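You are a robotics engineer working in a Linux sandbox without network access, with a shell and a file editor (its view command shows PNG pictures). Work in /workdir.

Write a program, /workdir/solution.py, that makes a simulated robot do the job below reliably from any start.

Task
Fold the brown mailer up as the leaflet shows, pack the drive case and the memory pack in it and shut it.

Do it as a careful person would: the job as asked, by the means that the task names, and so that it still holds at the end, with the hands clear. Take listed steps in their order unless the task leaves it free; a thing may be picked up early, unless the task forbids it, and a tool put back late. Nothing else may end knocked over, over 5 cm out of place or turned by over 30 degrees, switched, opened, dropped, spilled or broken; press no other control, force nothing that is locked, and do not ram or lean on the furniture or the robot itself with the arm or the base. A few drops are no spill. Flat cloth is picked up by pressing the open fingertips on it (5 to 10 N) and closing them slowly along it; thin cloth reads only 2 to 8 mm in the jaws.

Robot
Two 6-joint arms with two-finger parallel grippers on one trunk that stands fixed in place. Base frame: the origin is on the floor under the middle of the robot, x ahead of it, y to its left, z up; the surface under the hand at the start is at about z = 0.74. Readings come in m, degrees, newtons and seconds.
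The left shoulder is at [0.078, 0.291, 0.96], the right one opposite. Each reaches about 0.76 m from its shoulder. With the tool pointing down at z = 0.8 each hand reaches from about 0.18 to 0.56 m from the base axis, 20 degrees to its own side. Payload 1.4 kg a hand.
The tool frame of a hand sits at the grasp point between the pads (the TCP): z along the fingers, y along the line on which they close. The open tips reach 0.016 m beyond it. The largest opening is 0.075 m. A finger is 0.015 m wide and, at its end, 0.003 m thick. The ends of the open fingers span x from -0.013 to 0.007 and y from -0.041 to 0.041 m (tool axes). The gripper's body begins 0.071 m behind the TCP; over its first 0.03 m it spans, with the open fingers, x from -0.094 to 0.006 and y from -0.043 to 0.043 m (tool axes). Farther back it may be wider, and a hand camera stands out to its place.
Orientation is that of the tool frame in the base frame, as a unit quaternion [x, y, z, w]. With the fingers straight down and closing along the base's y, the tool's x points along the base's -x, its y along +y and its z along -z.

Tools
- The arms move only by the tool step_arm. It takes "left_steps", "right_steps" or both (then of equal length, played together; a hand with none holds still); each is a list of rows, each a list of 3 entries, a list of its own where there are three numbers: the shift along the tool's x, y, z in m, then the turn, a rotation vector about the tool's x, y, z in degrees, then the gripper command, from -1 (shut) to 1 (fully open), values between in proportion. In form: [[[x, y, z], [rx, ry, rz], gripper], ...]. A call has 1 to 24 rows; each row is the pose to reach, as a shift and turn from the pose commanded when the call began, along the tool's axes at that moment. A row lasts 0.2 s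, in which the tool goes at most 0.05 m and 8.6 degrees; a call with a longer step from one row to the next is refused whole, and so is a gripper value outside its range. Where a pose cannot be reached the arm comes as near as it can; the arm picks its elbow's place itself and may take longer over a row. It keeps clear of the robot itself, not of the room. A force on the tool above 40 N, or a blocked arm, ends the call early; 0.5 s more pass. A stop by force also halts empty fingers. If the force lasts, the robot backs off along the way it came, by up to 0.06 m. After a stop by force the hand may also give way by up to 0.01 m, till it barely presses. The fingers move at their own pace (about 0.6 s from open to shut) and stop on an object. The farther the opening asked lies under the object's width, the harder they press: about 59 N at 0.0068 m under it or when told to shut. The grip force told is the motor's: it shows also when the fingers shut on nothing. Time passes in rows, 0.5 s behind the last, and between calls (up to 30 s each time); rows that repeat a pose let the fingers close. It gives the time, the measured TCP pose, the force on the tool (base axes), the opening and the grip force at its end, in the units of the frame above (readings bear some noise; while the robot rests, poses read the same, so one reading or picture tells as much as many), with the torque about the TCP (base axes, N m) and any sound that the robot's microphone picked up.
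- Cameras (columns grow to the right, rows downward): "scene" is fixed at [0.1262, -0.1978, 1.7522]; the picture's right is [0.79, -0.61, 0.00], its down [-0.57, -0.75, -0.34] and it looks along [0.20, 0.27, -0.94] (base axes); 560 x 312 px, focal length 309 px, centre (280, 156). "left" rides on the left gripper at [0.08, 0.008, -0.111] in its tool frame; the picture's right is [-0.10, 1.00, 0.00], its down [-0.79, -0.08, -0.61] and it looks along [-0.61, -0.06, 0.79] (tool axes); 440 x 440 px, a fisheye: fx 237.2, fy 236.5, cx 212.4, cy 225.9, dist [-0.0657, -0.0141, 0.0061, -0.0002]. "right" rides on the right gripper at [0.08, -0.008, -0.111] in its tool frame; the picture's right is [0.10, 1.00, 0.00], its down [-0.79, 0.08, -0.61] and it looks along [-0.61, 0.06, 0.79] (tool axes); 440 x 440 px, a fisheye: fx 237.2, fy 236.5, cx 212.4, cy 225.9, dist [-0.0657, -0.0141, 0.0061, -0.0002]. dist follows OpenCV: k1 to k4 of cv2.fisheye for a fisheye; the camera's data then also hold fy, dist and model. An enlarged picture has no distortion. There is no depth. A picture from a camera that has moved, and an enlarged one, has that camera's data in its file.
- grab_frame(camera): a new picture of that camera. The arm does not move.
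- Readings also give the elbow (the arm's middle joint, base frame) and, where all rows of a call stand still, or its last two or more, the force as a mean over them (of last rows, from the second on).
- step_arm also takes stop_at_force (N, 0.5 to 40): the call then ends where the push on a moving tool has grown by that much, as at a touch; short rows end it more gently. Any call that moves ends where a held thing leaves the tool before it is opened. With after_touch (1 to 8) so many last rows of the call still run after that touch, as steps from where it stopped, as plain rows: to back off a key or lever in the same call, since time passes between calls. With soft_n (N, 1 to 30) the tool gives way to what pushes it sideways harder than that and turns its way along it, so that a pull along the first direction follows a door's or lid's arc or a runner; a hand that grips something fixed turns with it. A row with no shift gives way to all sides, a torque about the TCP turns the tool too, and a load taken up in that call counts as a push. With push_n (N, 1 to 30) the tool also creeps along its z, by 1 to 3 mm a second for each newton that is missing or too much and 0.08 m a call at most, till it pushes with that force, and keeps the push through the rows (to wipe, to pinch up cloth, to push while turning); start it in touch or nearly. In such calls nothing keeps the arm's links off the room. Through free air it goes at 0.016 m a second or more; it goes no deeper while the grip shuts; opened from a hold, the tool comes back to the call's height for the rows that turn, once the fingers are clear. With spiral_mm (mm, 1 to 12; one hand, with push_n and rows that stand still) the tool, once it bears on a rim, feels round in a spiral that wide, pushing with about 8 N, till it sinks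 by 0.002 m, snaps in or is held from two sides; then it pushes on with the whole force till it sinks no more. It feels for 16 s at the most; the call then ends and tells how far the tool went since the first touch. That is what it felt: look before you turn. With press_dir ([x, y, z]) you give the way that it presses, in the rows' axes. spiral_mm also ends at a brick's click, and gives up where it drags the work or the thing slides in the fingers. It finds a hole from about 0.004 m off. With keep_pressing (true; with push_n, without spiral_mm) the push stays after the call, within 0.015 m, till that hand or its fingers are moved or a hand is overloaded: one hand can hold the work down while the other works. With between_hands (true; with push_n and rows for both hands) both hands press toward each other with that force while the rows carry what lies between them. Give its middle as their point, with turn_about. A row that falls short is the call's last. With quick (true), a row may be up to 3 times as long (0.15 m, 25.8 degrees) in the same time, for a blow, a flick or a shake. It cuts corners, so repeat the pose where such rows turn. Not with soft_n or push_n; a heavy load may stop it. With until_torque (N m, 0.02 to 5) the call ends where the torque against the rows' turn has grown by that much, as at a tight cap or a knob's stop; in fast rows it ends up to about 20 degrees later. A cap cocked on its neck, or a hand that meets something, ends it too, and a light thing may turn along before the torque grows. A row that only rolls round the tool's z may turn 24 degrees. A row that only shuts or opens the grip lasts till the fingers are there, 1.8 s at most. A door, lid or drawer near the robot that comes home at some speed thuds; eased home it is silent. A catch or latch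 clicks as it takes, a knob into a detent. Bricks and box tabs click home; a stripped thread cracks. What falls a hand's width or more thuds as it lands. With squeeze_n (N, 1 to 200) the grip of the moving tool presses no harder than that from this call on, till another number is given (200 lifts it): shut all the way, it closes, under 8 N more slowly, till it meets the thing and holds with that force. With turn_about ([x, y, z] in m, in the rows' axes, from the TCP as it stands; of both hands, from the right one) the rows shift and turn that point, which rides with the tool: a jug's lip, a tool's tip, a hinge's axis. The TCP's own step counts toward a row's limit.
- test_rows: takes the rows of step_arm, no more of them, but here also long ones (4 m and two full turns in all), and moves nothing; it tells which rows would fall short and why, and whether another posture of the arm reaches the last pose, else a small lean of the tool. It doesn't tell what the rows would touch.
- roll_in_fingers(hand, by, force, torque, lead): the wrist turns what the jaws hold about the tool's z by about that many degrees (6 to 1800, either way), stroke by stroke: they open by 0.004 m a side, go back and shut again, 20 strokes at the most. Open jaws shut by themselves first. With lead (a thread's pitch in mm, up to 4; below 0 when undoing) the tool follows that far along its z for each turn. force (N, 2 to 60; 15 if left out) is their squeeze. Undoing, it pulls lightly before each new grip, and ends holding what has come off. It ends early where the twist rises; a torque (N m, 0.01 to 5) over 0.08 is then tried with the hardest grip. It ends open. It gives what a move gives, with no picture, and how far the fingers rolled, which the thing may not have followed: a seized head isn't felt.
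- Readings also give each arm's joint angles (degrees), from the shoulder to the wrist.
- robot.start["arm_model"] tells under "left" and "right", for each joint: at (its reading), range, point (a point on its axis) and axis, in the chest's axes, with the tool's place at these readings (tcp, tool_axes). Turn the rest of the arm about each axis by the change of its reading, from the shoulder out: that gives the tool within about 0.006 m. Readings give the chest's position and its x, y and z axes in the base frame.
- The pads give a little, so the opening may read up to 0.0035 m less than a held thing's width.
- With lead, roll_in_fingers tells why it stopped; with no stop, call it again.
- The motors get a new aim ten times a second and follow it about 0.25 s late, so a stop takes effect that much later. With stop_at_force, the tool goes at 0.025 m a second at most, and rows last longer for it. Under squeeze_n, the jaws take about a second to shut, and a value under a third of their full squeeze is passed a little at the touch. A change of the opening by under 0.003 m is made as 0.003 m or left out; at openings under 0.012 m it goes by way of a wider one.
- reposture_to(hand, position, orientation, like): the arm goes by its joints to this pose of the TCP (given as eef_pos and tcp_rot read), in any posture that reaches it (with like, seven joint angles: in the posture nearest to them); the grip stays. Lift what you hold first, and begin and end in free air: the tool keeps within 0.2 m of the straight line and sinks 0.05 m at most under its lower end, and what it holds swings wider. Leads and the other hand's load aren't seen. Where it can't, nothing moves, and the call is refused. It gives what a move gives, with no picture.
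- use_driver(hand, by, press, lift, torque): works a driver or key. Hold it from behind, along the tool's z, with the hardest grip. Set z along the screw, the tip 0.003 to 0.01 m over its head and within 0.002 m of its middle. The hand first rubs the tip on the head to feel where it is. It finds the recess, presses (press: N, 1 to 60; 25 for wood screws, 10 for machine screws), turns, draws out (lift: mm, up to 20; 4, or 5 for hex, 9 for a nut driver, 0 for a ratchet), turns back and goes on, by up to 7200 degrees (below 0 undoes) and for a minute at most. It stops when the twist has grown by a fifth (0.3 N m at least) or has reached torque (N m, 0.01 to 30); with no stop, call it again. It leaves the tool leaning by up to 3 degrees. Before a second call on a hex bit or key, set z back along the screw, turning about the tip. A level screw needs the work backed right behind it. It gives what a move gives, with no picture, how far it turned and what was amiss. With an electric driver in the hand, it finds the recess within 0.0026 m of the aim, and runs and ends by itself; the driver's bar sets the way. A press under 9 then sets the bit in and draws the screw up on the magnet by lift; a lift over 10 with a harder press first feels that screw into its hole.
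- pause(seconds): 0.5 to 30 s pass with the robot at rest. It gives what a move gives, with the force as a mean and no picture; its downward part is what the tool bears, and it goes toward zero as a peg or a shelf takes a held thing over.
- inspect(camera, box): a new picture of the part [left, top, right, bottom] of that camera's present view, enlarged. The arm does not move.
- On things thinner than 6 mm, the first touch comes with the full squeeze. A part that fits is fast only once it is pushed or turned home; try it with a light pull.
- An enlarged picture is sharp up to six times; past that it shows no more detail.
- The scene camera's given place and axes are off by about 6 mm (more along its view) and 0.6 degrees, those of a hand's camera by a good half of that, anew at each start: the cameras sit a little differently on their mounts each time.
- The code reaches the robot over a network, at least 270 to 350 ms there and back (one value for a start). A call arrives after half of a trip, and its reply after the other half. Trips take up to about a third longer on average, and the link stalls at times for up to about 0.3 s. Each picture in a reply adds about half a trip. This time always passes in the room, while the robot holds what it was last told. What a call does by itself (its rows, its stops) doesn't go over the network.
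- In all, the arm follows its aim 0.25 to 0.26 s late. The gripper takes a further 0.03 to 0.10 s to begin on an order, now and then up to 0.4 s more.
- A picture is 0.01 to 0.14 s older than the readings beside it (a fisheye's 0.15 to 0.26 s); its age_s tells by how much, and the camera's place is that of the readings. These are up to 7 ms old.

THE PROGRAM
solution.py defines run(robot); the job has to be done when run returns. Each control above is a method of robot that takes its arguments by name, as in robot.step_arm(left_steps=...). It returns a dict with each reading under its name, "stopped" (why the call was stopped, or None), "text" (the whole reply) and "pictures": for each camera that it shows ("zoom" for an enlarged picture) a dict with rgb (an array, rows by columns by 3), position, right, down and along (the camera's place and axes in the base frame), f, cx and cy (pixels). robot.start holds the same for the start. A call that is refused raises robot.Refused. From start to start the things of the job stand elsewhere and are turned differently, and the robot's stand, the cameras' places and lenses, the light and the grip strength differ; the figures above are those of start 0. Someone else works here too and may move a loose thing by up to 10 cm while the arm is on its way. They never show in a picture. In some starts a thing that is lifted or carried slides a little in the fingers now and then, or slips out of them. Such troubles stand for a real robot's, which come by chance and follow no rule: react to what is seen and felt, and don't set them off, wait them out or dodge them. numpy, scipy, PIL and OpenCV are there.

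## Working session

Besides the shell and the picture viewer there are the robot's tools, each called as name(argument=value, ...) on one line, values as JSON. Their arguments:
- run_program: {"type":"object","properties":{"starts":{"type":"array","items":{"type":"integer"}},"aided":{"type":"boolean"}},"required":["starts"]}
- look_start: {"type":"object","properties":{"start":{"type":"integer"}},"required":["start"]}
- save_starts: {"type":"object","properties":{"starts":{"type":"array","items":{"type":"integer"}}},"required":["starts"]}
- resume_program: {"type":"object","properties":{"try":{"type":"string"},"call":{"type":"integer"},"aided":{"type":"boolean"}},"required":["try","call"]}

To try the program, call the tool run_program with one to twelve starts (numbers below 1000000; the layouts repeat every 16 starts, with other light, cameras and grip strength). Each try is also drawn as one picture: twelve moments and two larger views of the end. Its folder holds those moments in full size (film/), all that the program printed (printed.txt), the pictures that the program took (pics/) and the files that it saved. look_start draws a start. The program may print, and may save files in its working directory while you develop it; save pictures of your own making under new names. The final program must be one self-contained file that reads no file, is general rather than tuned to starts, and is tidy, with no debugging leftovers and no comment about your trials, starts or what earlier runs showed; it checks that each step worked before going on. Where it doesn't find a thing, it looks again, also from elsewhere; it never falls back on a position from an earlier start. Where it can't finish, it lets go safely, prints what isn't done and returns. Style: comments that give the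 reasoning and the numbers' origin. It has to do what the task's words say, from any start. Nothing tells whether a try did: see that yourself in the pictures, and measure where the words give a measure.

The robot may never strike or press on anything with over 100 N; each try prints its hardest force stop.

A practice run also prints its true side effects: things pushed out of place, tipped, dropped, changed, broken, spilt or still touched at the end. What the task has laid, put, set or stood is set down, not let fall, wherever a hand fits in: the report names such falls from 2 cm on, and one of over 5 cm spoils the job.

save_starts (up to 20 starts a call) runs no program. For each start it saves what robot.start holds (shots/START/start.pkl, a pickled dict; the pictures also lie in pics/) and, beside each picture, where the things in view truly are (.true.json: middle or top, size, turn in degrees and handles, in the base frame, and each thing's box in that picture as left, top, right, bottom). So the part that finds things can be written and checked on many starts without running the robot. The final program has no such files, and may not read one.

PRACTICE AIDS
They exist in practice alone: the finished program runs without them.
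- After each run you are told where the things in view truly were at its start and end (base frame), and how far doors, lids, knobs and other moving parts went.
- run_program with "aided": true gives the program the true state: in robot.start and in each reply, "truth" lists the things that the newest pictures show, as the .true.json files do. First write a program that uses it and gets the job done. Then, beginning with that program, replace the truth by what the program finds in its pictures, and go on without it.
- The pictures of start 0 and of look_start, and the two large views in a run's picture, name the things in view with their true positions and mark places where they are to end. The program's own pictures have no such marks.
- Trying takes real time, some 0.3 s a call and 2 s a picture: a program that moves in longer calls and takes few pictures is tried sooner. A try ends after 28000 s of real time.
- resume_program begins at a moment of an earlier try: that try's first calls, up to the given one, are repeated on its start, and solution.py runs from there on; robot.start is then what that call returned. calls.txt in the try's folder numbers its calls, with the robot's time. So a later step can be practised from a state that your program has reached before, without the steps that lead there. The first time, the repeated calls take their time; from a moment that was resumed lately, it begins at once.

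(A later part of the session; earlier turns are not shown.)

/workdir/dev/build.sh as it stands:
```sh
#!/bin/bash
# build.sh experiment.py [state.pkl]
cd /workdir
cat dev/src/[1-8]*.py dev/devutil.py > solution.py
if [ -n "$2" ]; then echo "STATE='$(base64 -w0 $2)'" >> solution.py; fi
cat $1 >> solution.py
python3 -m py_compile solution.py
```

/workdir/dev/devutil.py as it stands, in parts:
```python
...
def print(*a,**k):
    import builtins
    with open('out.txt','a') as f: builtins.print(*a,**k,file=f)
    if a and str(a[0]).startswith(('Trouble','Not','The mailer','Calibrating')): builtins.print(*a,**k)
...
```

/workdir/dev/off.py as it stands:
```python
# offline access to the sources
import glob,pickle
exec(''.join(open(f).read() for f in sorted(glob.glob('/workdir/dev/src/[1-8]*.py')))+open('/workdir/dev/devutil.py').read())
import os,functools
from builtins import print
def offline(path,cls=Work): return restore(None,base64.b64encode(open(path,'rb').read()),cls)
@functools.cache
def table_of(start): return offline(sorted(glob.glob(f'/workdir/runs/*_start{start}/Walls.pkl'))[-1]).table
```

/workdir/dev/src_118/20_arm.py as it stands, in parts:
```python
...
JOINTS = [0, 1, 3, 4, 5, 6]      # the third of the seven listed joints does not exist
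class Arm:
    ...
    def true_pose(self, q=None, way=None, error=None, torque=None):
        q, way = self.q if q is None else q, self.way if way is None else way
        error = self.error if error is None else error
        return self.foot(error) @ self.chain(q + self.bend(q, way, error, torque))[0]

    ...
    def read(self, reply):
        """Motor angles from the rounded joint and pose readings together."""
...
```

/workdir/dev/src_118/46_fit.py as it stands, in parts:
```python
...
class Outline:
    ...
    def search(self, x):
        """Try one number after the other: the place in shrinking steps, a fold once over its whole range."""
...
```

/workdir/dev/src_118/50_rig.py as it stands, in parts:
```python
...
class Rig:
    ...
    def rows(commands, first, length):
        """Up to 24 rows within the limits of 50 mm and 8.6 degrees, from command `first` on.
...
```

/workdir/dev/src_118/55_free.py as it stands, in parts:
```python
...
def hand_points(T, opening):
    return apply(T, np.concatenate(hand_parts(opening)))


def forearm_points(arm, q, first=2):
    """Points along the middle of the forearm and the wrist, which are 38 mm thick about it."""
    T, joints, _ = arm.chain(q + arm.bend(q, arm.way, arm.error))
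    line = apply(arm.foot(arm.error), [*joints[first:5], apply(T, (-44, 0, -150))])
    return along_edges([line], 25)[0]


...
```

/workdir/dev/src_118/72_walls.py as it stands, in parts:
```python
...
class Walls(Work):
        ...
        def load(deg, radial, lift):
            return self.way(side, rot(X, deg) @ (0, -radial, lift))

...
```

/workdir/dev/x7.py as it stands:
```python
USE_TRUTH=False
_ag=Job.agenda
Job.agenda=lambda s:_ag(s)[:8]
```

View /tmp/m.png

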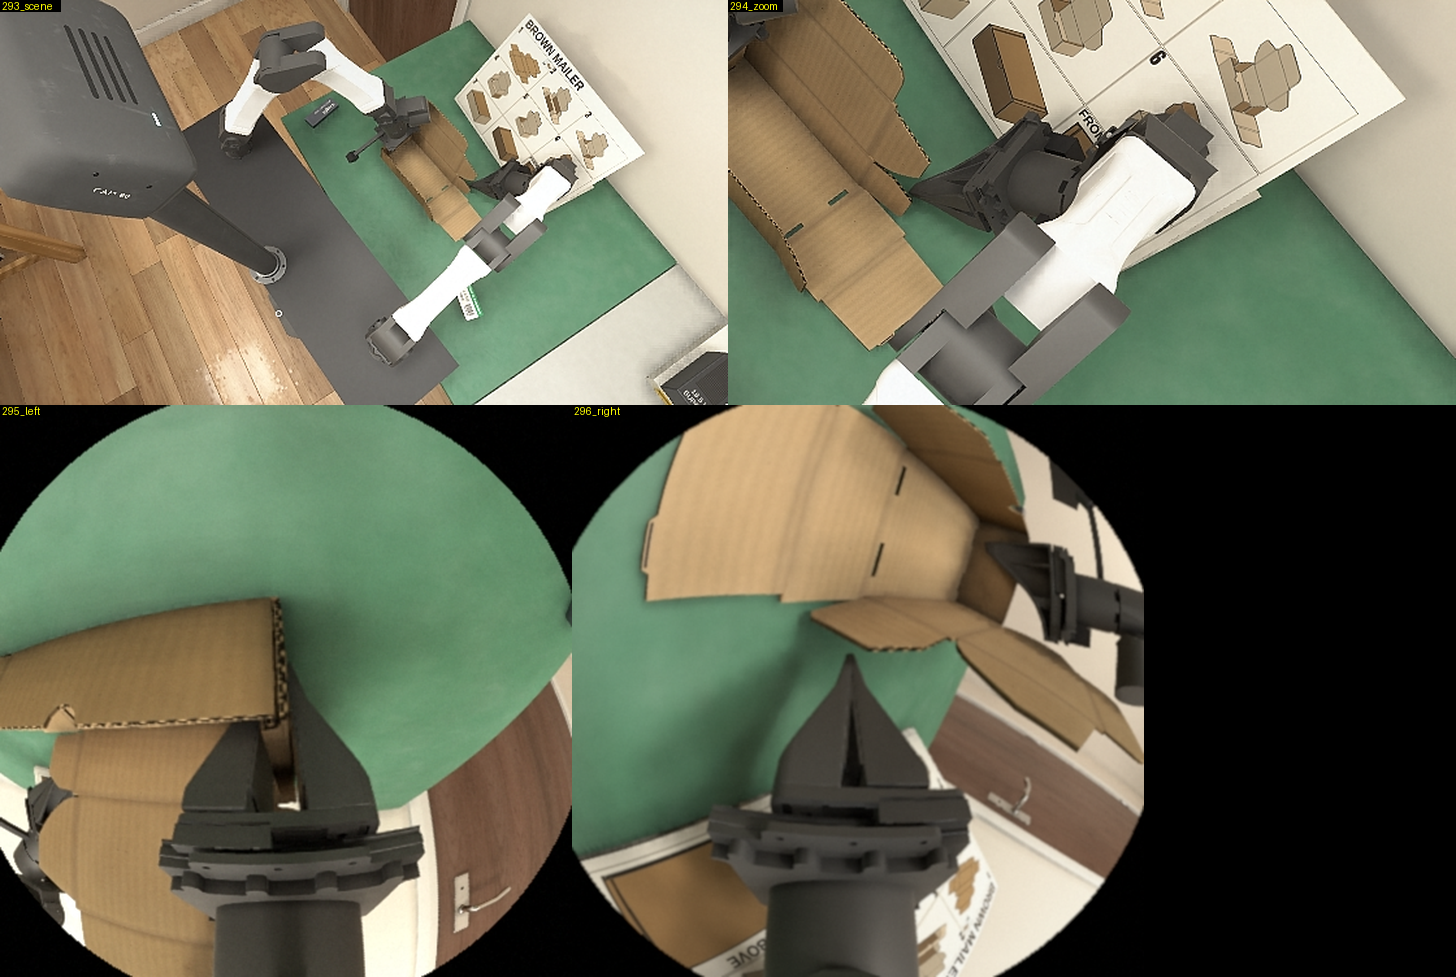

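```bash
cd /workdir && cat > /tmp/lean2.py <<'E'
exec(open('/workdir/dev/off.py').read())
import builtins
def gaps(w,arm,q,leaf):
    T=arm.true_pose(q)
    return leaf.query(hand_points(T,0))[0].min(), leaf.query(forearm_points(arm,q))[0].min()-38
for r in sys.argv[1:]:
  for d in sorted(glob.glob('/workdir/runs/'+r)):
    if not os.path.exists(d+'/close_sideR.pkl'): continue
    w=offline(d+'/close_sideR.pkl'); leaf=cKDTree(w.table.points); rows=[]
    for blk in open(d+'/log.txt').read().split('#')[1:]:
        if 'joint angles' not in blk: continue
        for arm in w.rig.arms:
            if arm.name+'_steps' not in blk: continue
            q=np.radians(eval(re.search(arm.name+r'_joint angles: (.*)',blk)[1]))[JOINTS]
            names=[n for n in eval(re.search(r"\[.*?\]",blk)[0]) if n not in('send','move','succeeds','do','push','go')]
            rows.append((*np.round(gaps(w,arm,q,leaf)),arm.name[0],blk.split()[0],names[0],'LEANT' if 'leant' in blk else ''))
    a=sorted(rows)[:2]; b=sorted(rows,key=lambda x:x[1])[:2]
    builtins.print(d.split('/')[-1],'|'.join(f'{x[0]:.0f}/{x[1]:.0f} {x[2]} {x[4]} {x[5]}' for x in dict.fromkeys(a+b)))
E
python3 /tmp/lean2.py '105_start303' '105_start30[0189]' '105_start31[01]' '107_*' '117_*'
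```

```text
105_start303 18/32 r fold_ear LEANT|19/92 r overfold_back 
105_start300 79/134 r overfold_back |90/156 r crease_back |91/148 r crease_back 
105_start301 49/78 l fold_ear |82/199 r overfold_back |100/104 l roll 
105_start308 99/120 l fold_ear |99/179 r overfold_back |152/146 l roll 
105_start309 90/150 r overfold_back |105/166 r crease_back 
105_start310 42/103 r overfold_back |59/120 r crease_back 
105_start311 31/55 l fold_ear |67/112 r fold_ear |82/79 l roll 
107_start312 81/134 r overfold_back |87/149 r crease_back |92/147 r crease_back 
107_start313 23/41 r fold_ear |36/105 r overfold_back 
107_start314 54/81 l fold_ear |65/103 r fold_ear 
107_start315 78/162 r overfold_back |83/107 l fold_ear |128/125 l roll 
107_start316 84/148 r crease_back |92/144 r crease_back 
107_start317 45/70 l fold_ear |78/136 r fold_ear |96/102 l roll 
107_start318 37/61 r fold_ear |47/121 r overfold_back |60/113 l fold_ear 
107_start319 18/33 r fold_ear LEANT|21/93 r overfold_back 
107_start320 65/85 l fold_ear |72/155 r overfold_back |117/115 l roll 
107_start321 122/189 r overfold_back |123/158 l fold_ear |169/181 l roll 
107_start322 89/142 r overfold_back |99/167 r crease_back |102/158 r crease_back 
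107_start323 42/111 r overfold_back |59/129 r crease_back |62/88 r fold_ear 
117_start173004 79/141 r crease_back |81/138 r crease_back 
117_start217020 84/142 r overfold_back |96/155 r crease_back 
117_start360002 95/151 r overfold_back |106/171 r get_under_lid |107/165 r crease_back 
117_start382001 98/160 r overfold_back |116/180 r crease_back 
117_start426014 51/127 r overfold_back |52/87 r fold_ear |52/88 r fold_ear 
```

```bash
cd /workdir; python3 - <<'E'
import glob,os,json,numpy as np
for d in sorted(glob.glob('/workdir/runs/118_*')):
    out=[]
    for n in ('left','right'):
        fs=sorted(glob.glob(d+f'/pics/*_{n}.json'),key=lambda f:int(os.path.basename(f).split('_')[0]))
        P=[(int(os.path.basename(f).split('_')[0]),np.array(json.load(open(f))['position'])*1000) for f in fs]
        ref=P[-1][1]
        S=[(k,p) for k,p in P if np.linalg.norm(p-ref)<20]
        out.append(n[0]+' '+' '.join(f"{k}:{np.linalg.norm(p-S[0][1]):.0f}" for k,p in S))
    print(d[-6:],' | '.join(out))
E
cat dev/src/78_lid.py
```

```text
500002 l 149:0 254:2 259:2 394:5 409:5 434:5 618:2 | r 619:0
506993 l 100:0 203:3 208:3 346:1 359:1 384:1 521:2 | r 522:0
514014 l 99:0 210:2 215:2 355:2 370:2 395:2 537:3 | r 538:0
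521004 l 106:0 207:1 212:1 345:2 360:2 385:2 520:3 | r 521:0
528000 l 93:0 197:2 202:2 335:3 353:3 377:3 516:4 | r 517:0
534995 l 112:0 215:2 220:2 363:3 378:3 403:3 546:5 | r 547:0
542004 l 110:0 211:2 216:2 350:1 365:1 390:1 529:1 | r 530:0
548997 l 100:0 201:2 206:2 345:1 359:1 385:1 538:2 | r 539:0
556006 l 92:0 195:2 200:2 346:2 360:2 385:2 524:3 | r 525:0
563015 l 100:0 203:1 208:1 346:1 362:1 387:1 526:3 | r 527:0
570008 l 92:0 195:0 200:0 336:2 351:2 376:2 529:1 | r 530:0
577017 l 122:0 231:2 237:2 374:2 387:2 409:2 544:2 | r 545:0
# ------------------------------------------------------------------ the lid

class Lid(Sides):
    """Leaflet, steps 6 and 7.

    The lid has no catch: it stays shut because the flap springs against the front wall. So the
    flap is never folded by more than it takes to get it in, and the wings just to a right angle.
    """
    UPRIGHT = Mailer((0, 0, 0)).panel_poses({"back": 90}, np.eye(4))["lid"]
    HELD = 45       # the folded flap's angle while a hand holds the mailer by it: clear of the wings
    # The way in, with the fingertips astride lid and flap: their angles, the opening, the hand's
    # roll, and the force downward and toward the lid that the two creases then take.
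    ROOF = np.array([(16, 52, 64, 0, 0, 0), (19, 68, 64, -4, 1.4, 0), (23, 90, 62, -8, 2.5, 0.8),
                     (25, 108, 58, -10, 3.2, 1.5), (27, 117, 51, -10, 3.5, 1.3), (34, 117, 48.5, 0, 3.2, 0),
                     (45, 117, 47, 13, 3, 0), (56, 117, 47, 20, 3, 0), (66, 115, 48, 26, 2.5, 0)])

    def on_lid(self, T):
        """Carry a pose given for the upright lid along to where the lid leans."""
        return self.box.panel_poses()["lid"] @ inv(self.box.frame @ self.UPRIGHT) @ T

    def pinch_lid(self, side):
        """Take the upright lid by one wing, with the fingertips reaching past the wing's crease."""
        T = self.on_lid(self.box.hand(side, (54, 66, 108), -90, 77, -90))
        before = shifted(T, self.way(side, (0, 85, 20)))
        self.rig.move({self.arm[side]: self.reach(side, before, grip_for(44)) + stroke(before, T, 15)
                       + [(T, NO_LOAD, SHUT)] * 6})
        self.pinched(side, "the lid")

    def bend(self, arm, at, first, last, force, most, lead=20):
        """Push a panel round its crease; at(angle) gives the pose, the way to push and the grip.

        The arm is as soft as the card, so the command stays just ahead of the angle that the
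        hand has truly reached, and the force grows as long as the hand trails.
        """
        reached = aim = first
        for _ in range(int(abs(last - first) / lead) + 12):
            goal = min(last, max(aim, reached + lead))
            self.push(arm, [(T, force * way, grip) for T, way, grip in map(at, steps(aim, goal, 8))])
            aim = goal
            tips, way = [apply(at(a)[0], TIP * Z) for a in (aim, aim - 10)], at(aim - 5)[1]
            lag = (tips[0] - apply(arm.loaded_pose(), TIP * Z)) @ way
            reached = aim - 10 * lag / ((tips[0] - tips[1]) @ way)
            if (aim == last and reached > last - 4) or (force >= most and (aim == last or aim - reached > lead)):
                break
            force = np.clip(force + min(0.25 * lag, 1.2), 1, most)
        note(self, arm, f'bent {aim:.0f} {reached:.0f} F{force:.1f}')  # dbg

    def steer(self, arm, legs, most=3):
        """Go through lists of (pose, force, grip); between them, add the force that was missing."""
        extra = np.zeros(3)
        for leg in legs:
            self.rig.move({arm: [(T, force + extra, grip) for T, force, grip in leg]})
            lag = apply(arm.goal, TIP * Z) - apply(arm.loaded_pose(), TIP * Z)
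            extra = np.clip(extra + 0.2 * lag, -most, most)
            note(self, arm, f'{lag}')  # dbg

    def flap_hand(self, side, lid, flap):
        """A hand on the faces of the flap; the right one leans more, so that both fit there."""
        upright = Mailer(self.box.place).panel_poses({"back": 90})["flap"]
        T = self.box.hand(side, (54, 25, 182), -90, 50 - 5 * side, -90)
        return self.box.panel_poses({"lid": lid, "flap": flap})["flap"] @ inv(upright) @ T

    def pinch_flap(self, side, flap, lid=0, opening=50):
        T = self.flap_hand(side, lid, flap)
        before = T @ pose(-70 * Z)
        self.rig.move({self.arm[side]: self.reach(side, before, grip_for(opening)) + [before] + stroke(before, T, 15)
                       + [(T, NO_LOAD, SHUT)] * 6})
        self.pinched(side, "the flap")

    def square_up(self):
        """The lid takes all the reach that the arms have, so the mailer must stand right on the bench."""
        mm, deg = apart(self.box.frame, on_table(*BENCH))
        if mm > 12 or deg > 3:
            over, T = (self.side_hand(1, 106, z, 32, 0) for z in (88, 34))      # stays above the items
            self.rig.move({self.rig.left: self.reach(1, over, grip_for(32)) + [over] + stroke(over, T, 10)
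                           + [(T, NO_LOAD, SHUT)] * 5})
            self.hold(1)
            self.carry(BENCH)
            self.let_go(1, 60)
            self.stand_by(1)
            self.look()

    def fold_flap(self, top=110):
        """One hand holds the lid and the other rolls the flap over.

        The wrist rolls by about 85 degrees at most, so for the rest both hands tip the lid back.
        """
        rig, left, right = self.rig, self.rig.left, self.rig.right
        if self.again:
            self.review("lid", "flap")
        self.square_up()
        self.go(-1, self.box.hand(-1, (0, 200, 150), -60, 40, -90))
        self.pinch_lid(1)
        self.look({"lid": 0})
        self.hold(1)
        now, upright = min(self.box.fold["flap"], self.HELD), left.goal
        self.pinch_flap(-1, now)

        def roll(angles):
            tips = [self.tipped(55 * X, 0, -np.interp(a, (60, top), (0, 27))) for a in angles]
            rig.move({left: [(T @ upright, -2 * Z) for T in tips],
                      right: [T @ self.flap_hand(-1, 0, a) for T, a in zip(tips, angles)]})

        roll([*steps(now, 60, 7), *steps(60, top, 4)])
        self.dwell(4)
        note(self, right, 'dwelt'); note(self, left, truth_of(rig.reply).get('brown mailer', {}).get('tilt'))  # dbg
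        roll(steps(top, self.HELD, 4))
        self.box.fold["flap"] = self.HELD
        self.pinched(-1, "the flap")
        self.hand_over(-1)

    def hand_over(self, side):
        """This hand, which has the flap, holds the mailer from now on."""
        if self.holder:
            self.let_go(-side, 90)
        self.look({"lid": 0, "flap": self.HELD})
        self.hold(side)
        self.press(side, 7)

    def take_flap(self, side):
        arm = self.arm[side]
        if self.holder is arm:
            return
        if self.holder:
            self.pinch_flap(side, self.HELD)
        else:       # left to itself, the folded flap rests at 50 to 70 degrees
            self.box.fold["flap"] = 60
            self.review("lid")
            self.pinch_flap(side, 55, self.box.fold["lid"], 72)
            self.rig.move({arm: stroke(arm.goal, self.flap_hand(side, 0, self.HELD), 4, 3)})
        self.hand_over(side)

    def straddle(self, side, ahead, past, opening):
        """An open hand astride a wing; its near pad ends `ahead` of the lid, `past` the wing's crease."""
        return self.on_lid(self.box.hand(side, (54 - ahead, 82 - past, 106), -90, np.interp(past, (-20, 35), (62, 80)),
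                                         -90, (0, -opening / 2, TIP)))

    def wing_hand(self, side, deg, final, clear=0.0):
        """Pose, way to push and grip; from 125 degrees on, the hand goes straight in, 1 mm a degree."""
        arc = min(deg, 125)
        (out, ahead), (back, behind) = polar(41, arc), polar(1, arc - 90)
        off = clear + np.interp(deg, (0, 90, 125), (6, 3, 1.4))
        past, ahead = deg - arc - out - off * back, ahead + off * behind
        ahead = np.interp(deg, (125, 150), (ahead, final - 1.4))
        opening = np.interp(deg, (100, 125, 150), (56, 42, final))
        T = self.straddle(side, ahead, past, opening)
        way = self.straddle(side, ahead - behind * (deg < 125), past + back, opening) - T
        return T, unit(way[:3, 3]), grip_for(opening)

    def squeeze_wing(self, side, final):
        """Fold a wing till it and the lid fit between jaws `final` mm apart, and let it spring back."""
        arm = self.arm[side]
        first, _, grip = self.wing_hand(side, 0, final, 16)
        before = first @ pose(-25 * Z)
        self.rig.move({arm: self.reach(side, before, grip) + stroke(before, first, 15)
                       + [first, self.wing_hand(side, 0, final, 6)[0]]})
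        self.bend(arm, lambda a: self.wing_hand(side, a, final), 0, 150, 3, 8)
        self.push(arm, [(arm.goal, NO_LOAD, arm.grip)] * 2)
        self.dwell(6)
        note(self, arm, f'dwelt {arm.opening}')  # dbg
        self.push(arm, [(self.straddle(side, *row), NO_LOAD, grip_for(row[2])) for row in (
            (final, 48, final + 2), (40, 48, 46), (52, 48, 60), *((63, past, 75) for past in steps(56, -50, 10)))])

    def fold_wing(self, side):
        """A wing has to rest near 90 degrees: at 86 it catches on the side's ridge, at 95 on the flap."""
        wing = "wing", side
        self.take_flap(-side)
        for final in (27.5, 26.5):
            self.squeeze_wing(side, final)
            self.look({"lid": 0, "flap": self.HELD, wing: 90})
            if self.box.fold[wing] > 85.5:
                break
        require(self.box.fold[wing] > 70, "a wing did not stay folded")

    def hold_ridge(self, side, force):
        """Press on a side wall's outer edge, which finds its way between the slightly open tips."""
        rig, arm = self.rig, self.arm[side]
        T = self.box.hand(side, (20, 95, 58.5), 0, 45, -90, (0, 4, TIP))
        before = T @ pose(-30 * Z)
        rig.move({arm: self.reach(side, before, grip_for(8)) + stroke(before, T @ pose(-10 * Z), 7)})
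        rig.settle(arm)
        rig.move({arm: stroke(arm.goal, T, 4) + [(T, self.way(side, (0, -1.5, -f))) for f in steps(0, force, 3)]})

    def lean_lid(self):
        """Draw the lid forward by the flap, so that it stays leaning, and let go."""
        left = self.rig.left

        def lean(a, force):
            P = self.box.panel_poses({"lid": a})["lid"]
            along = min(7, force / np.tan(max(a, 1) * DEG))     # with this the load is downward only
            return self.flap_hand(1, a, np.interp(a, (20, 38), (46, 35))), force * P[:3, 2] - along * P[:3, 0], SHUT

        stops = (0, 12, 22, 30, 38, 38)
        self.steer(left, [[lean(a, min(2.4, 0.5 + a / 6)) for a in steps(p, q, 3)] for p, q in zip(stops, stops[1:])])
        self.dwell(6)
        T = lean(22, 0)[0]
        self.rig.move({left: [lean(a, (a - 22) / 8) for a in steps(38, 22, 3)]
                       + [(T, NO_LOAD, grip_for(g)) for g in (12, 24, 36, 36)] + stroke(T, T @ pose(-55 * Z), 15)})

    def raise_lid(self):
        """After a miss the lid rests too low for the flap to swing in: the lower pad lifts it by the flap."""
        rig, left = self.rig, self.rig.left

        def under(lid, force=0.0):
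            end = apply(self.box.panel_poses({"lid": lid, "flap": self.HELD}, np.eye(4))["flap"], (274, 30, 0))
            roll = min(lid + self.HELD, 55)     # the wrist goes no farther
            R = rot(-Y, roll)
            return self.box.hand(1, end - 36 * R[:, 2], -90, 45, -90, (0, -25, TIP), roll), self.way(1, force * R[:, 0])

        first, last = under(66)[0], under(34)[0]
        before = shifted(first, self.way(1, (-25, 70, 20)))
        rig.move({left: self.reach(1, before, grip_for(50)) + stroke(before, first, 10)
                  + [under(a, 0.8 * (a < 50)) for a in steps(66, 4, 3)]})
        self.dwell(5)
        note(self, left, 'raised')  # dbg
        rig.move({left: [under(a) for a in steps(4, 34, 4)] + stroke(last, last @ pose(-55 * Z), 15)})

    def roof_row(self, k, above=0.0):
        """The waypoint at row k of ROOF; the near fingertip is 42 mm down the flap."""
        lid, flap, opening, roll, down, back = (np.interp(k, range(len(self.ROOF)), c) for c in self.ROOF.T)
        at = apply(self.box.panel_poses({"lid": lid, "flap": flap})["flap"], (219.5 + 42, 15, 0))
        R = self.box.hand(1, 0 * Z, -90, 36, -90, roll=roll)[:3, :3]
        return pose(at + above * Z - R @ (0, -opening / 2, TIP), R), self.way(1, (back, 0, -down)), grip_for(opening)

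    def tuck_flap(self):
        """Bring the lid down with the flap bent under it, till the flap is well inside the front wall."""
        rig, left = self.rig, self.rig.left
        first = self.roof_row(0, 30)
        rig.move({left: self.reach(1, first[0], first[2]) + [first] + [self.roof_row(0, h) for h in steps(30, 0, 7)]})
        self.steer(left, [[self.roof_row(k) for k in steps(row, row + 1, 0.25)] for row in range(len(self.ROOF) - 1)])
        while left.loaded_pose()[2, 3] > left.goal[2, 3] + 0.5 and left.load[2] > -11:
            rig.move({left: [(left.goal, left.load - 0.8 * Z)]})
            note(self, left, 'on')  # dbg

    def lid_hand(self, deg, opening=68, roll=-7):
        """The left hand's far pad on the lid: its pose, the way to push and the grip."""
        lid = self.box.panel_poses({"lid": deg})["lid"]
        R = self.box.hand(1, 0 * Z, -90, 36, -90, roll=roll)[:3, :3]
        return pose(apply(lid, (181.5, 18, 0)) - R @ (0, opening / 2, TIP), R), lid[:3, 2], grip_for(opening)

    def release_flap(self):
        """Take the near finger off the flap while the far one keeps the lid down."""
        rig, left = self.rig, self.rig.left
        rows = [self.lid_hand(70 - roll / 10, 48, roll) for roll in steps(26, 0, 6)]
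        rows += [self.lid_hand(71, g, (48 - g) / 3) for g in steps(48, 68, 4)]
        force = -5.2 * Z        # under 4 N the lid rises so far that the flap may come out again
        for i in range(0, len(rows), 2):        # short calls let the soft arm keep up
            rig.move({left: [(T, force, grip) for T, _, grip in rows[i:i + 2]]})
            note(self, left, f'roll {force[2]:.1f}')  # dbg
        self.box.fold["lid"] = 71

    def press_lid(self):
        rig, left = self.rig, self.rig.left
        self.bend(left, self.lid_hand, self.box.fold["lid"], 92, -left.load[2], 10, 10)
        rig.move({left: [(left.goal, -8 * Z)]})
        self.dwell(8)
        note(self, left, 'dwelt')  # dbg
        rig.move({left: [(left.goal, -3 * Z), left.goal] + stroke(left.goal, shifted(left.goal, 70 * Z), 8)})
        self.box.fold.update(lid=90, flap=90)

    def shut(self):
        box = self.box
        if self.again:
            self.look({"lid": 0.7 * box.fold["lid"], "flap": 70})
            box.fold["flap"] = max(box.fold["flap"], 55)
        if box.fold["lid"] < 14:
            self.take_flap(1)
            self.holder = None
        self.hold_ridge(-1, 18)
        if box.fold["lid"] < 14 or 32 < box.fold["lid"] < 63:
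            (self.lean_lid if box.fold["lid"] < 14 else self.raise_lid)()
            box.fold.update(lid=20, flap=54)
        self.review("lid")
        require(box.fold["lid"] > 14, "the lid did not stay leaning")
        if box.fold["lid"] < 63:
            self.tuck_flap()
            self.look({"lid": 69, "flap": 115})
            require(box.fold["lid"] > 62 and box.fold["lid"] + box.fold["flap"] > 167, "the flap did not go in")
            self.release_flap()
        else:       # a free lid springs back to 55 degrees or less, so the flap is in already
            T, _, grip = self.lid_hand(box.fold["lid"])
            self.come_down(1, T, 3, grip)
        self.press_lid()
        self.rise(-1, 40)
        self.stand_by(1)
        self.go(-1, box.hand(-1, (50, 190, 110), -110, 25, -110), OPEN)     # from here the lid's edge shows
        self.dwell(5)
        self.review("lid", "flap")
        require(box.fold["lid"] > 84, "the lid does not stay shut")
```

```bash
cd /workdir && sed -i 's/\[:8\]/[:7]/' dev/x7.py && dev/build.sh dev/x7.py
```

```text
(no output)
```

run_program(starts=[303,319], aided=true)

```text
start 303: the program ran to its end; ended at 561 s after 271 calls; force stops 0; side effects: mailer left side is still touched; mailer left inner is still touched; picture: runs/122_start303/film.png
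truly, at the start (base frame, m): brown mailer middle [0.358, -0.137, 0.741], turned -48.0 degrees; drive case middle [0.315, 0.313, 0.748], turned -173.0 degrees; brown mailer inside top [0.361, -0.135, 0.743], turned -48.0 degrees; memory pack middle [0.293, -0.359, 0.748], turned 133.0 degrees; brown mailer left inner wall middle [0.23, 0.005, 0.741], turned to 0.0 degrees (shut 90.0, open 0.0); brown mailer front wall middle [0.295, -0.193, 0.741], turned to 0.0 degrees (shut 90.0, open 0.0); brown mailer left wall top middle [0.252, -0.02, 0.741], turned to 0.0 degrees (shut 90.0, open 0.0); brown mailer right front ear middle [0.372, -0.277, 0.741], turned to -0.0 degrees (shut 90.0, open 0.0); brown mailer left outer wall middle [0.275, -0.045, 0.741], turned to -0.0 degrees (shut 90.0, open 0.0); brown mailer left back ear middle [0.344, 0.003, 0.741], turned to 0.0 degrees (shut 90.0, open 0.0); brown mailer right outer wall middle [0.44, -0.23, 0.741], turned to -0.0 degrees (shut 90.0, open 0.0); brown mailer right wall top middle [0.463, -0.255, 0.741], turned to 0.0 degrees (shut 90.0, open 0.0); brown mailer left lid wing middle [0.413, 0.052, 0.741], turned to 0.0 degrees (shut 90.0, open 0.0); brown mailer left front ear middle [0.22, -0.108, 0.741], turned to -0.0 degrees (shut 90.0, open 0.0); brown mailer right inner wall middle [0.485, -0.28, 0.741], turned to 0.0 degrees (shut 90.0, open 0.0); brown mailer back wall middle [0.421, -0.081, 0.741], turned to -0.0 degrees (shut 90.0, open 0.0)
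truly, at the end (base frame, m): brown mailer middle [0.421, -0.001, 0.742], turned -90.0 degrees; drive case middle [0.315, 0.313, 0.748], turned -173.0 degrees; brown mailer inside top [0.425, -0.001, 0.743], turned -90.0 degrees; memory pack middle [0.294, -0.365, 0.748], turned -110.0 degrees; brown mailer left front ear middle [0.39, 0.09, 0.771], turned to 89.5 degrees (shut 90.0, open 0.0); brown mailer left inner wall middle [0.421, 0.086, 0.774], turned to 100.2 degrees (shut 90.0, open 0.0); brown mailer left outer wall middle [0.421, 0.093, 0.772], turned to 89.9 degrees (shut 90.0, open 0.0); brown mailer left wall top middle [0.421, 0.089, 0.803], turned to 80.2 degrees (shut 90.0, open 0.0); brown mailer left back ear middle [0.452, 0.09, 0.771], turned to 89.5 degrees (shut 90.0, open 0.0); brown mailer front wall middle [0.366, -0.001, 0.772], turned to 88.2 degrees (shut 90.0, open 0.0); brown mailer right inner wall middle [0.421, -0.192, 0.742], turned to -0.0 degrees (shut 90.0, open 0.0); brown mailer right wall top middle [0.421, -0.158, 0.742], turned to -0.0 degrees (shut 90.0, open 0.0); brown mailer right front ear middle [0.39, -0.093, 0.771], turned to 83.1 degrees (shut 90.0, open 0.0); brown mailer right outer wall middle [0.421, -0.125, 0.742], turned to 0.6 degrees (shut 90.0, open 0.0); brown mailer right lid wing middle [0.478, -0.105, 0.855], turned to 0.0 degrees (shut 90.0, open 0.0); brown mailer left lid wing middle [0.477, 0.104, 0.855], turned to 1.4 degrees (shut 90.0, open 0.0)
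truly, parts that move: brown mailer left inner wall turns from 90 (shut) to 0 (open) degrees: 0 at the start, 0 to 109.3 on the way, 100.2 at the end; brown mailer front wall turns from 90 (shut) to 0 (open) degrees: 0 at the start, 0 to 145.3 on the way, 88.2 at the end; brown mailer left wall top turns from 90 (shut) to 0 (open) degrees: 0 at the start, 0 to 98.8 on the way, 80.2 at the end; brown mailer right front ear turns from 90 (shut) to 0 (open) degrees: -0 at the start, -24.7 to 142.1 on the way, 83.1 at the end; brown mailer left outer wall turns from 90 (shut) to 0 (open) degrees: -0 at the start, -0.1 to 90.4 on the way, 89.9 at the end; brown mailer left back ear turns from 90 (shut) to 0 (open) degrees: 0 at the start, -23.9 to 140.7 on the way, 89.5 at the end; brown mailer right outer wall turns from 90 (shut) to 0 (open) degrees: -0 at the start, -0 to 0.6 on the way, 0.6 at the end; brown mailer right wall top turns from 90 (shut) to 0 (open) degrees: 0 at the start, -0.1 to 0 on the way, -0 at the end
The mailer is folded, packed and shut.

start 319: the program ran to its end; ended at 547 s after 264 calls; force stops 0; side effects: mailer left side is still touched; mailer left inner is still touched; picture: runs/122_start319/film.png
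truly, at the start (base frame, m): brown mailer middle [0.358, -0.137, 0.741], turned -48.0 degrees; drive case middle [0.315, 0.313, 0.748], turned -173.0 degrees; brown mailer inside top [0.361, -0.135, 0.743], turned -48.0 degrees; memory pack middle [0.293, -0.359, 0.748], turned 133.0 degrees; brown mailer left inner wall middle [0.23, 0.005, 0.741], turned to 0.0 degrees (shut 90.0, open 0.0); brown mailer left wall top middle [0.252, -0.02, 0.741], turned to 0.0 degrees (shut 90.0, open 0.0); brown mailer right front ear middle [0.372, -0.277, 0.741], turned to -0.0 degrees (shut 90.0, open 0.0); brown mailer left outer wall middle [0.275, -0.045, 0.741], turned to -0.0 degrees (shut 90.0, open 0.0); brown mailer left back ear middle [0.344, 0.003, 0.741], turned to 0.0 degrees (shut 90.0, open 0.0); brown mailer front wall middle [0.295, -0.193, 0.741], turned to 0.0 degrees (shut 90.0, open 0.0); brown mailer left front ear middle [0.22, -0.108, 0.741], turned to -0.0 degrees (shut 90.0, open 0.0); brown mailer right outer wall middle [0.44, -0.23, 0.741], turned to -0.0 degrees (shut 90.0, open 0.0); brown mailer left lid wing middle [0.413, 0.052, 0.741], turned to 0.0 degrees (shut 90.0, open 0.0); brown mailer right wall top middle [0.463, -0.255, 0.741], turned to 0.0 degrees (shut 90.0, open 0.0); brown mailer right inner wall middle [0.485, -0.28, 0.741], turned to 0.0 degrees (shut 90.0, open 0.0); brown mailer back wall middle [0.421, -0.081, 0.741], turned to -0.0 degrees (shut 90.0, open 0.0)
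truly, at the end (base frame, m): brown mailer middle [0.422, 0.0, 0.742], turned -90.0 degrees; drive case middle [0.315, 0.313, 0.748], turned -173.0 degrees; brown mailer inside top [0.426, 0.0, 0.743], turned -90.0 degrees; memory pack middle [0.293, -0.353, 0.748], turned -110.0 degrees; brown mailer left front ear middle [0.391, 0.09, 0.771], turned to 89.5 degrees (shut 90.0, open 0.0); brown mailer left inner wall middle [0.422, 0.087, 0.774], turned to 100.8 degrees (shut 90.0, open 0.0); brown mailer left outer wall middle [0.422, 0.093, 0.772], turned to 89.9 degrees (shut 90.0, open 0.0); brown mailer left wall top middle [0.422, 0.09, 0.803], turned to 79.6 degrees (shut 90.0, open 0.0); brown mailer right inner wall middle [0.422, -0.191, 0.742], turned to -0.0 degrees (shut 90.0, open 0.0); brown mailer front wall middle [0.367, 0.0, 0.772], turned to 88.3 degrees (shut 90.0, open 0.0); brown mailer right wall top middle [0.422, -0.158, 0.742], turned to 0.1 degrees (shut 90.0, open 0.0); brown mailer right front ear middle [0.391, -0.093, 0.771], turned to 83.4 degrees (shut 90.0, open 0.0); brown mailer right outer wall middle [0.422, -0.124, 0.742], turned to 0.5 degrees (shut 90.0, open 0.0); brown mailer right lid wing middle [0.479, -0.105, 0.855], turned to 0.0 degrees (shut 90.0, open 0.0); brown mailer left lid wing middle [0.479, 0.104, 0.855], turned to 1.4 degrees (shut 90.0, open 0.0); brown mailer back wall middle [0.477, 0.0, 0.772], turned to 88.0 degrees (shut 90.0, open 0.0)
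truly, parts that move: brown mailer left inner wall turns from 90 (shut) to 0 (open) degrees: 0 at the start, 0 to 109 on the way, 100.8 at the end; brown mailer left wall top turns from 90 (shut) to 0 (open) degrees: 0 at the start, 0 to 98.6 on the way, 79.6 at the end; brown mailer right front ear turns from 90 (shut) to 0 (open) degrees: -0 at the start, -24.2 to 142.6 on the way, 83.4 at the end; brown mailer left outer wall turns from 90 (shut) to 0 (open) degrees: -0 at the start, -0.1 to 90.4 on the way, 89.9 at the end; brown mailer left back ear turns from 90 (shut) to 0 (open) degrees: 0 at the start, -24.7 to 140.8 on the way, 89.5 at the end; brown mailer front wall turns from 90 (shut) to 0 (open) degrees: 0 at the start, 0 to 145.1 on the way, 88.3 at the end; brown mailer left front ear turns from 90 (shut) to 0 (open) degrees: -0 at the start, -24.2 to 142.6 on the way, 89.5 at the end; brown mailer right outer wall turns from 90 (shut) to 0 (open) degrees: -0 at the start, -0 to 0.5 on the way, 0.5 at the end
The mailer is folded, packed and shut.
```

```bash
cd /workdir && cp dev/final_118.py solution.py; grep -c leant runs/122_*/log.txt; for d in runs/122_*; do grep -E "^ +(near|35|80|146|134|dwelt) |fold_ears| way " $d/out.txt | tail -13 | cut -c1-140; done; sed -i 's/close_sideR/fold_earsR/g' /tmp/lean2.py; python3 /tmp/lean2.py '122_*'
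```

```text
runs/122_start303/log.txt:0
runs/122_start319/log.txt:0
--- fold_earsR t=504 call 243
   near [-5.  -3.7 -8.8] [  73.7 -128.8   17.6] [ 5. -0. -2.] 
   35 [-6.7 -1.9 -4.6] [  33.1 -126.4   22.9] [ 4. -1. -2.] beR=41
   80 [-6.  -1.2 -3.7] [  12.8 -103.4   19.8] [ 2. -1. -1.] beR=78
   146 [ 0.7 -3.6 -1.5] [ 26.6 -60.6  17.1] [-1. -1.  2.] beR=140
   dwelt [ 0.7 -3.5 -1.4] [ 26.4 -61.   16.5] [-1. -1.  1.] 
L24 Job.fold_ears+7 [419.6  -0.9  -0.2] err [ 0.3 -0.7  0.1] beR:82(+0) back:89 q 0.92 | beR=81
   near [-3.2 -3.5 -2.6] [ -81.4 -128.    25.6] [-1. -0.  0.] 
   35 [-2.8 -1.5 -1.7] [ -42.7 -126.3   27.3] [-3. -2.  0.] feR=27
   80 [-3.1 -0.8 -2.3] [ -22.6 -103.1   28. ] [-2. -2.  1.] feR=76
   134 [-7.9 -2.3 -4.3] [-27.3 -66.4  26.6] [ 2. -1. -0.] feR=142
   dwelt [-7.9 -2.4 -4.4] [-27.3 -66.4  26.7] [ 2. -1.  0.] 
L25 Job.fold_ears+7 [421.   -0.5   0.1] err [ 0.7 -0.6 -0. ] feR:80(-3) back:89(+1) q 0.92 | feR=83
--- fold_earsR t=490 call 236
   near [-2.4 -6.  -5. ] [  76.4 -130.5   21.6] [ 3.  0. -1.] 
   35 [-6.5 -2.1 -4.3] [  33.2 -126.6   23.5] [ 4. -1. -2.] beR=40
   80 [-4.  -1.  -3.4] [  14.7 -103.2   20.2] [ 2. -1. -1.] beR=77
   146 [ 1.6 -3.6 -0.9] [ 27.9 -60.9  17.6] [ 1. -1.  1.] beR=140
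   dwelt [ 1.3 -3.7 -0.9] [ 27.6 -60.9  17.6] [ 0. -0.  1.] 
L23 Job.fold_ears+7 [421.1  -1.4  -0.5] err [ 0.6 -0.9  0.2] beR:83(+1) back:89 q 0.93 | beR=82
   near [-5.9 -3.1 -2.8] [ -82.6 -127.8   26.1] [-0.  1. -0.] 
   35 [-2.  -1.2 -1.6] [ -41.4 -125.9   27.3] [-4. -1. -0.] feR=30
   80 [-2.5 -1.6 -1.5] [ -21.9 -103.9   28.2] [-2. -2.  1.] feR=76
   134 [-7.4 -0.  -3.3] [-25.6 -63.8  27.6] [ 4.  0. -1.] feR=142
   dwelt [-7.6  0.1 -3.6] [-26.5 -63.9  27. ] [ 2. -1.  0.] 
L24 Job.fold_ears+7 [421.7  -1.2  -0.1] err [ 0.2 -1.1 -0.1] feR:81(-2) back:89 q 0.92 | feR=83
122_start303 24/55 r fold_ear |25/55 r fold_ear 
122_start319 19/89 r overfold_back |24/55 r fold_ear |26/55 r fold_ear 
```

```bash
cd /workdir && cmp solution.py dev/final_118.py; python3 -c "
L=[10,11,13,15,15,10,11,13,2,1,12,9]
print([ (600000+i*7001)//16*16+l for i,l in enumerate(L)])"
```

```text
[600010, 607003, 614013, 621007, 628015, 635002, 642011, 649005, 656002, 663009, 670012, 677017]
```

run_program(starts=[600010,607003,614013,621007,628015,635002,642011,649005,656002,663009,670012,677017])

```text
start 600010: the program ran to its end; ended at 946 s after 470 calls; force stops 0; side effects: none; picture: runs/123_start600010/film.png
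truly, at the start (base frame, m): brown mailer middle [0.337, 0.064, 0.741], turned -111.0 degrees; drive case middle [0.361, 0.39, 0.748], turned -5.0 degrees; brown mailer inside top [0.341, 0.062, 0.743], turned -111.0 degrees; memory pack middle [0.409, -0.26, 0.748], turned 80.0 degrees; brown mailer left outer wall middle [0.381, 0.18, 0.741], turned to -0.0 degrees (shut 90.0, open 0.0); brown mailer left front ear middle [0.3, 0.2, 0.741], turned to -0.0 degrees (shut 90.0, open 0.0); brown mailer left wall top middle [0.393, 0.212, 0.741], turned to 0.0 degrees (shut 90.0, open 0.0); brown mailer left inner wall middle [0.405, 0.243, 0.741], turned to 0.0 degrees (shut 90.0, open 0.0); brown mailer right outer wall middle [0.293, -0.052, 0.741], turned to -0.0 degrees (shut 90.0, open 0.0); brown mailer right wall top middle [0.281, -0.084, 0.741], turned to 0.0 degrees (shut 90.0, open 0.0); brown mailer right inner wall middle [0.269, -0.115, 0.741], turned to 0.0 degrees (shut 90.0, open 0.0); brown mailer left back ear middle [0.455, 0.141, 0.741], turned to 0.0 degrees (shut 90.0, open 0.0); brown mailer right front ear middle [0.219, -0.013, 0.741], turned to -0.0 degrees (shut 90.0, open 0.0); brown mailer front wall middle [0.258, 0.094, 0.741], turned to 0.0 degrees (shut 90.0, open 0.0); brown mailer right back ear middle [0.375, -0.072, 0.741], turned to 0.0 degrees (shut 90.0, open 0.0); brown mailer back wall middle [0.416, 0.034, 0.741], turned to -0.0 degrees (shut 90.0, open 0.0)
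truly, at the end (base frame, m): brown mailer right wall top middle [0.432, -0.091, 0.802], turned to 91.7 degrees (shut 90.0, open 0.0); brown mailer right outer wall middle [0.432, -0.095, 0.772], turned to 89.5 degrees (shut 90.0, open 0.0); brown mailer right lid wing middle [0.433, -0.083, 0.778], turned to 90.2 degrees (shut 90.0, open 0.0); brown mailer right inner wall middle [0.432, -0.088, 0.772], turned to 87.6 degrees (shut 90.0, open 0.0); brown mailer left wall top middle [0.425, 0.089, 0.802], turned to 90.7 degrees (shut 90.0, open 0.0); brown mailer left outer wall middle [0.425, 0.092, 0.772], turned to 89.5 degrees (shut 90.0, open 0.0); brown mailer left inner wall middle [0.426, 0.085, 0.772], turned to 88.7 degrees (shut 90.0, open 0.0); brown mailer left lid wing middle [0.427, 0.081, 0.778], turned to 90.4 degrees (shut 90.0, open 0.0); brown mailer lid middle [0.429, -0.001, 0.8], turned to 91.3 degrees (shut 90.0, open 0.0); brown mailer back wall middle [0.482, 0.001, 0.772], turned to 91.2 degrees (shut 90.0, open 0.0); brown mailer tuck flap middle [0.377, -0.003, 0.771], turned to 88.3 degrees (shut 90.0, open 0.0); brown mailer front wall middle [0.374, -0.003, 0.772], turned to 89.2 degrees (shut 90.0, open 0.0); mailer leaflet middle [0.747, 0.031, 0.873], turned -89.0 degrees
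truly, parts that move: brown mailer left outer wall turns from 90 (shut) to 0 (open) degrees: -0 at the start, -0.1 to 90.4 on the way, 89.5 at the end; brown mailer left front ear turns from 90 (shut) to 0 (open) degrees: -0 at the start, -23.3 to 143.8 on the way, 89.5 at the end; brown mailer left wall top turns from 90 (shut) to 0 (open) degrees: 0 at the start, 0 to 98 on the way, 90.7 at the end; brown mailer left inner wall turns from 90 (shut) to 0 (open) degrees: 0 at the start, 0 to 109.4 on the way, 88.7 at the end; brown mailer right outer wall turns from 90 (shut) to 0 (open) degrees: -0 at the start, -0 to 90.4 on the way, 89.5 at the end; brown mailer right wall top turns from 90 (shut) to 0 (open) degrees: 0 at the start, 0 to 99.9 on the way, 91.7 at the end; brown mailer right inner wall turns from 90 (shut) to 0 (open) degrees: 0 at the start, 0 to 110.4 on the way, 87.6 at the end; brown mailer left back ear turns from 90 (shut) to 0 (open) degrees: 0 at the start, -24.5 to 139.3 on the way, 89.5 at the end
The mailer is folded, packed and shut.

start 607003: the program ran to its end; ended at 939 s after 470 calls; force stops 0; side effects: none; picture: runs/123_start607003/film.png
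truly, at the start (base frame, m): brown mailer middle [0.366, -0.089, 0.741], turned -58.0 degrees; drive case middle [0.458, 0.315, 0.748], turned 44.0 degrees; brown mailer inside top [0.37, -0.087, 0.743], turned -58.0 degrees; memory pack middle [0.424, -0.356, 0.748], turned -37.0 degrees; brown mailer right front ear middle [0.356, -0.23, 0.741], turned to -0.0 degrees (shut 90.0, open 0.0); brown mailer front wall middle [0.295, -0.134, 0.741], turned to 0.0 degrees (shut 90.0, open 0.0); brown mailer right outer wall middle [0.432, -0.195, 0.741], turned to -0.0 degrees (shut 90.0, open 0.0); brown mailer right wall top middle [0.45, -0.223, 0.741], turned to 0.0 degrees (shut 90.0, open 0.0); brown mailer right inner wall middle [0.468, -0.251, 0.741], turned to 0.0 degrees (shut 90.0, open 0.0); brown mailer right back ear middle [0.497, -0.142, 0.741], turned to 0.0 degrees (shut 90.0, open 0.0); brown mailer back wall middle [0.438, -0.045, 0.741], turned to -0.0 degrees (shut 90.0, open 0.0); brown mailer left front ear middle [0.236, -0.037, 0.741], turned to -0.0 degrees (shut 90.0, open 0.0); brown mailer left outer wall middle [0.301, 0.016, 0.741], turned to -0.0 degrees (shut 90.0, open 0.0); brown mailer right lid wing middle [0.564, -0.089, 0.741], turned to 0.0 degrees (shut 90.0, open 0.0); brown mailer left back ear middle [0.377, 0.051, 0.741], turned to 0.0 degrees (shut 90.0, open 0.0); brown mailer left wall top middle [0.283, 0.044, 0.741], turned to 0.0 degrees (shut 90.0, open 0.0)
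truly, at the end (base frame, m): brown mailer right wall top middle [0.426, -0.087, 0.802], turned to 91.5 degrees (shut 90.0, open 0.0); brown mailer right outer wall middle [0.426, -0.091, 0.772], turned to 89.5 degrees (shut 90.0, open 0.0); brown mailer right lid wing middle [0.427, -0.08, 0.778], turned to 89.0 degrees (shut 90.0, open 0.0); brown mailer right inner wall middle [0.426, -0.084, 0.772], turned to 87.8 degrees (shut 90.0, open 0.0); brown mailer left wall top middle [0.424, 0.093, 0.802], turned to 93.6 degrees (shut 90.0, open 0.0); brown mailer left outer wall middle [0.424, 0.096, 0.772], turned to 89.6 degrees (shut 90.0, open 0.0); brown mailer left inner wall middle [0.424, 0.089, 0.772], turned to 85.7 degrees (shut 90.0, open 0.0); brown mailer left lid wing middle [0.425, 0.085, 0.778], turned to 90.3 degrees (shut 90.0, open 0.0); brown mailer lid middle [0.425, 0.003, 0.8], turned to 91.3 degrees (shut 90.0, open 0.0); brown mailer back wall middle [0.479, 0.004, 0.772], turned to 91.2 degrees (shut 90.0, open 0.0); brown mailer tuck flap middle [0.374, 0.002, 0.771], turned to 88.3 degrees (shut 90.0, open 0.0); brown mailer front wall middle [0.371, 0.002, 0.772], turned to 89.2 degrees (shut 90.0, open 0.0); mailer leaflet middle [0.792, 0.071, 0.873], turned -85.0 degrees
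truly, parts that move: brown mailer right front ear turns from 90 (shut) to 0 (open) degrees: -0 at the start, -22.8 to 143.1 on the way, 89.5 at the end; brown mailer front wall turns from 90 (shut) to 0 (open) degrees: 0 at the start, 0 to 144.6 on the way, 89.2 at the end; brown mailer right outer wall turns from 90 (shut) to 0 (open) degrees: -0 at the start, -0 to 90.4 on the way, 89.5 at the end; brown mailer right wall top turns from 90 (shut) to 0 (open) degrees: 0 at the start, 0 to 99.8 on the way, 91.5 at the end; brown mailer right inner wall turns from 90 (shut) to 0 (open) degrees: 0 at the start, 0 to 110.8 on the way, 87.8 at the end; brown mailer right back ear turns from 90 (shut) to 0 (open) degrees: 0 at the start, -24.7 to 143.9 on the way, 89.5 at the end; brown mailer back wall turns from 90 (shut) to 0 (open) degrees: -0 at the start, -0.1 to 146.7 on the way, 91.2 at the end; brown mailer left front ear turns from 90 (shut) to 0 (open) degrees: -0 at the start, -22.8 to 140.4 on the way, 89.5 at the end
The mailer is folded, packed and shut.

start 614013: the program ran to its end; ended at 958 s after 468 calls; force stops 0; side effects: none; picture: runs/123_start614013/film.png
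truly, at the start (base frame, m): brown mailer middle [0.335, 0.01, 0.741], turned -63.0 degrees; drive case middle [0.351, 0.369, 0.748], turned 11.0 degrees; brown mailer inside top [0.339, 0.012, 0.743], turned -63.0 degrees; memory pack middle [0.344, -0.303, 0.748], turned 70.0 degrees; brown mailer front wall middle [0.26, -0.028, 0.741], turned to 0.0 degrees (shut 90.0, open 0.0); brown mailer left outer wall middle [0.28, 0.121, 0.741], turned to -0.0 degrees (shut 90.0, open 0.0); brown mailer right front ear middle [0.312, -0.129, 0.741], turned to -0.0 degrees (shut 90.0, open 0.0); brown mailer left wall top middle [0.265, 0.151, 0.741], turned to 0.0 degrees (shut 90.0, open 0.0); brown mailer left back ear middle [0.359, 0.149, 0.741], turned to 0.0 degrees (shut 90.0, open 0.0); brown mailer left inner wall middle [0.25, 0.181, 0.741], turned to 0.0 degrees (shut 90.0, open 0.0); brown mailer left front ear middle [0.21, 0.074, 0.741], turned to -0.0 degrees (shut 90.0, open 0.0); brown mailer right outer wall middle [0.391, -0.101, 0.741], turned to -0.0 degrees (shut 90.0, open 0.0); brown mailer back wall middle [0.411, 0.048, 0.741], turned to -0.0 degrees (shut 90.0, open 0.0); brown mailer right wall top middle [0.406, -0.131, 0.741], turned to 0.0 degrees (shut 90.0, open 0.0); brown mailer left lid wing middle [0.439, 0.178, 0.741], turned to 0.0 degrees (shut 90.0, open 0.0); brown mailer right inner wall middle [0.421, -0.161, 0.741], turned to 0.0 degrees (shut 90.0, open 0.0)
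truly, at the end (base frame, m): brown mailer middle [0.424, -0.001, 0.741], turned -88.0 degrees; brown mailer right wall top middle [0.427, -0.091, 0.802], turned to 91.7 degrees (shut 90.0, open 0.0); brown mailer right outer wall middle [0.427, -0.094, 0.772], turned to 89.5 degrees (shut 90.0, open 0.0); brown mailer right inner wall middle [0.426, -0.087, 0.772], turned to 87.6 degrees (shut 90.0, open 0.0); brown mailer right lid wing middle [0.427, -0.082, 0.778], turned to 90.9 degrees (shut 90.0, open 0.0); brown mailer left wall top middle [0.421, 0.089, 0.802], turned to 92.8 degrees (shut 90.0, open 0.0); brown mailer left outer wall middle [0.421, 0.093, 0.772], turned to 89.6 degrees (shut 90.0, open 0.0); brown mailer left inner wall middle [0.421, 0.086, 0.772], turned to 86.5 degrees (shut 90.0, open 0.0); brown mailer left lid wing middle [0.422, 0.081, 0.778], turned to 90.2 degrees (shut 90.0, open 0.0); brown mailer lid middle [0.424, -0.001, 0.8], turned to 91.3 degrees (shut 90.0, open 0.0); brown mailer back wall middle [0.477, 0.001, 0.772], turned to 91.2 degrees (shut 90.0, open 0.0); brown mailer tuck flap middle [0.372, -0.002, 0.771], turned to 88.3 degrees (shut 90.0, open 0.0); brown mailer front wall middle [0.369, -0.002, 0.772], turned to 89.2 degrees (shut 90.0, open 0.0); mailer leaflet middle [0.732, 0.103, 0.873], turned -91.0 degrees
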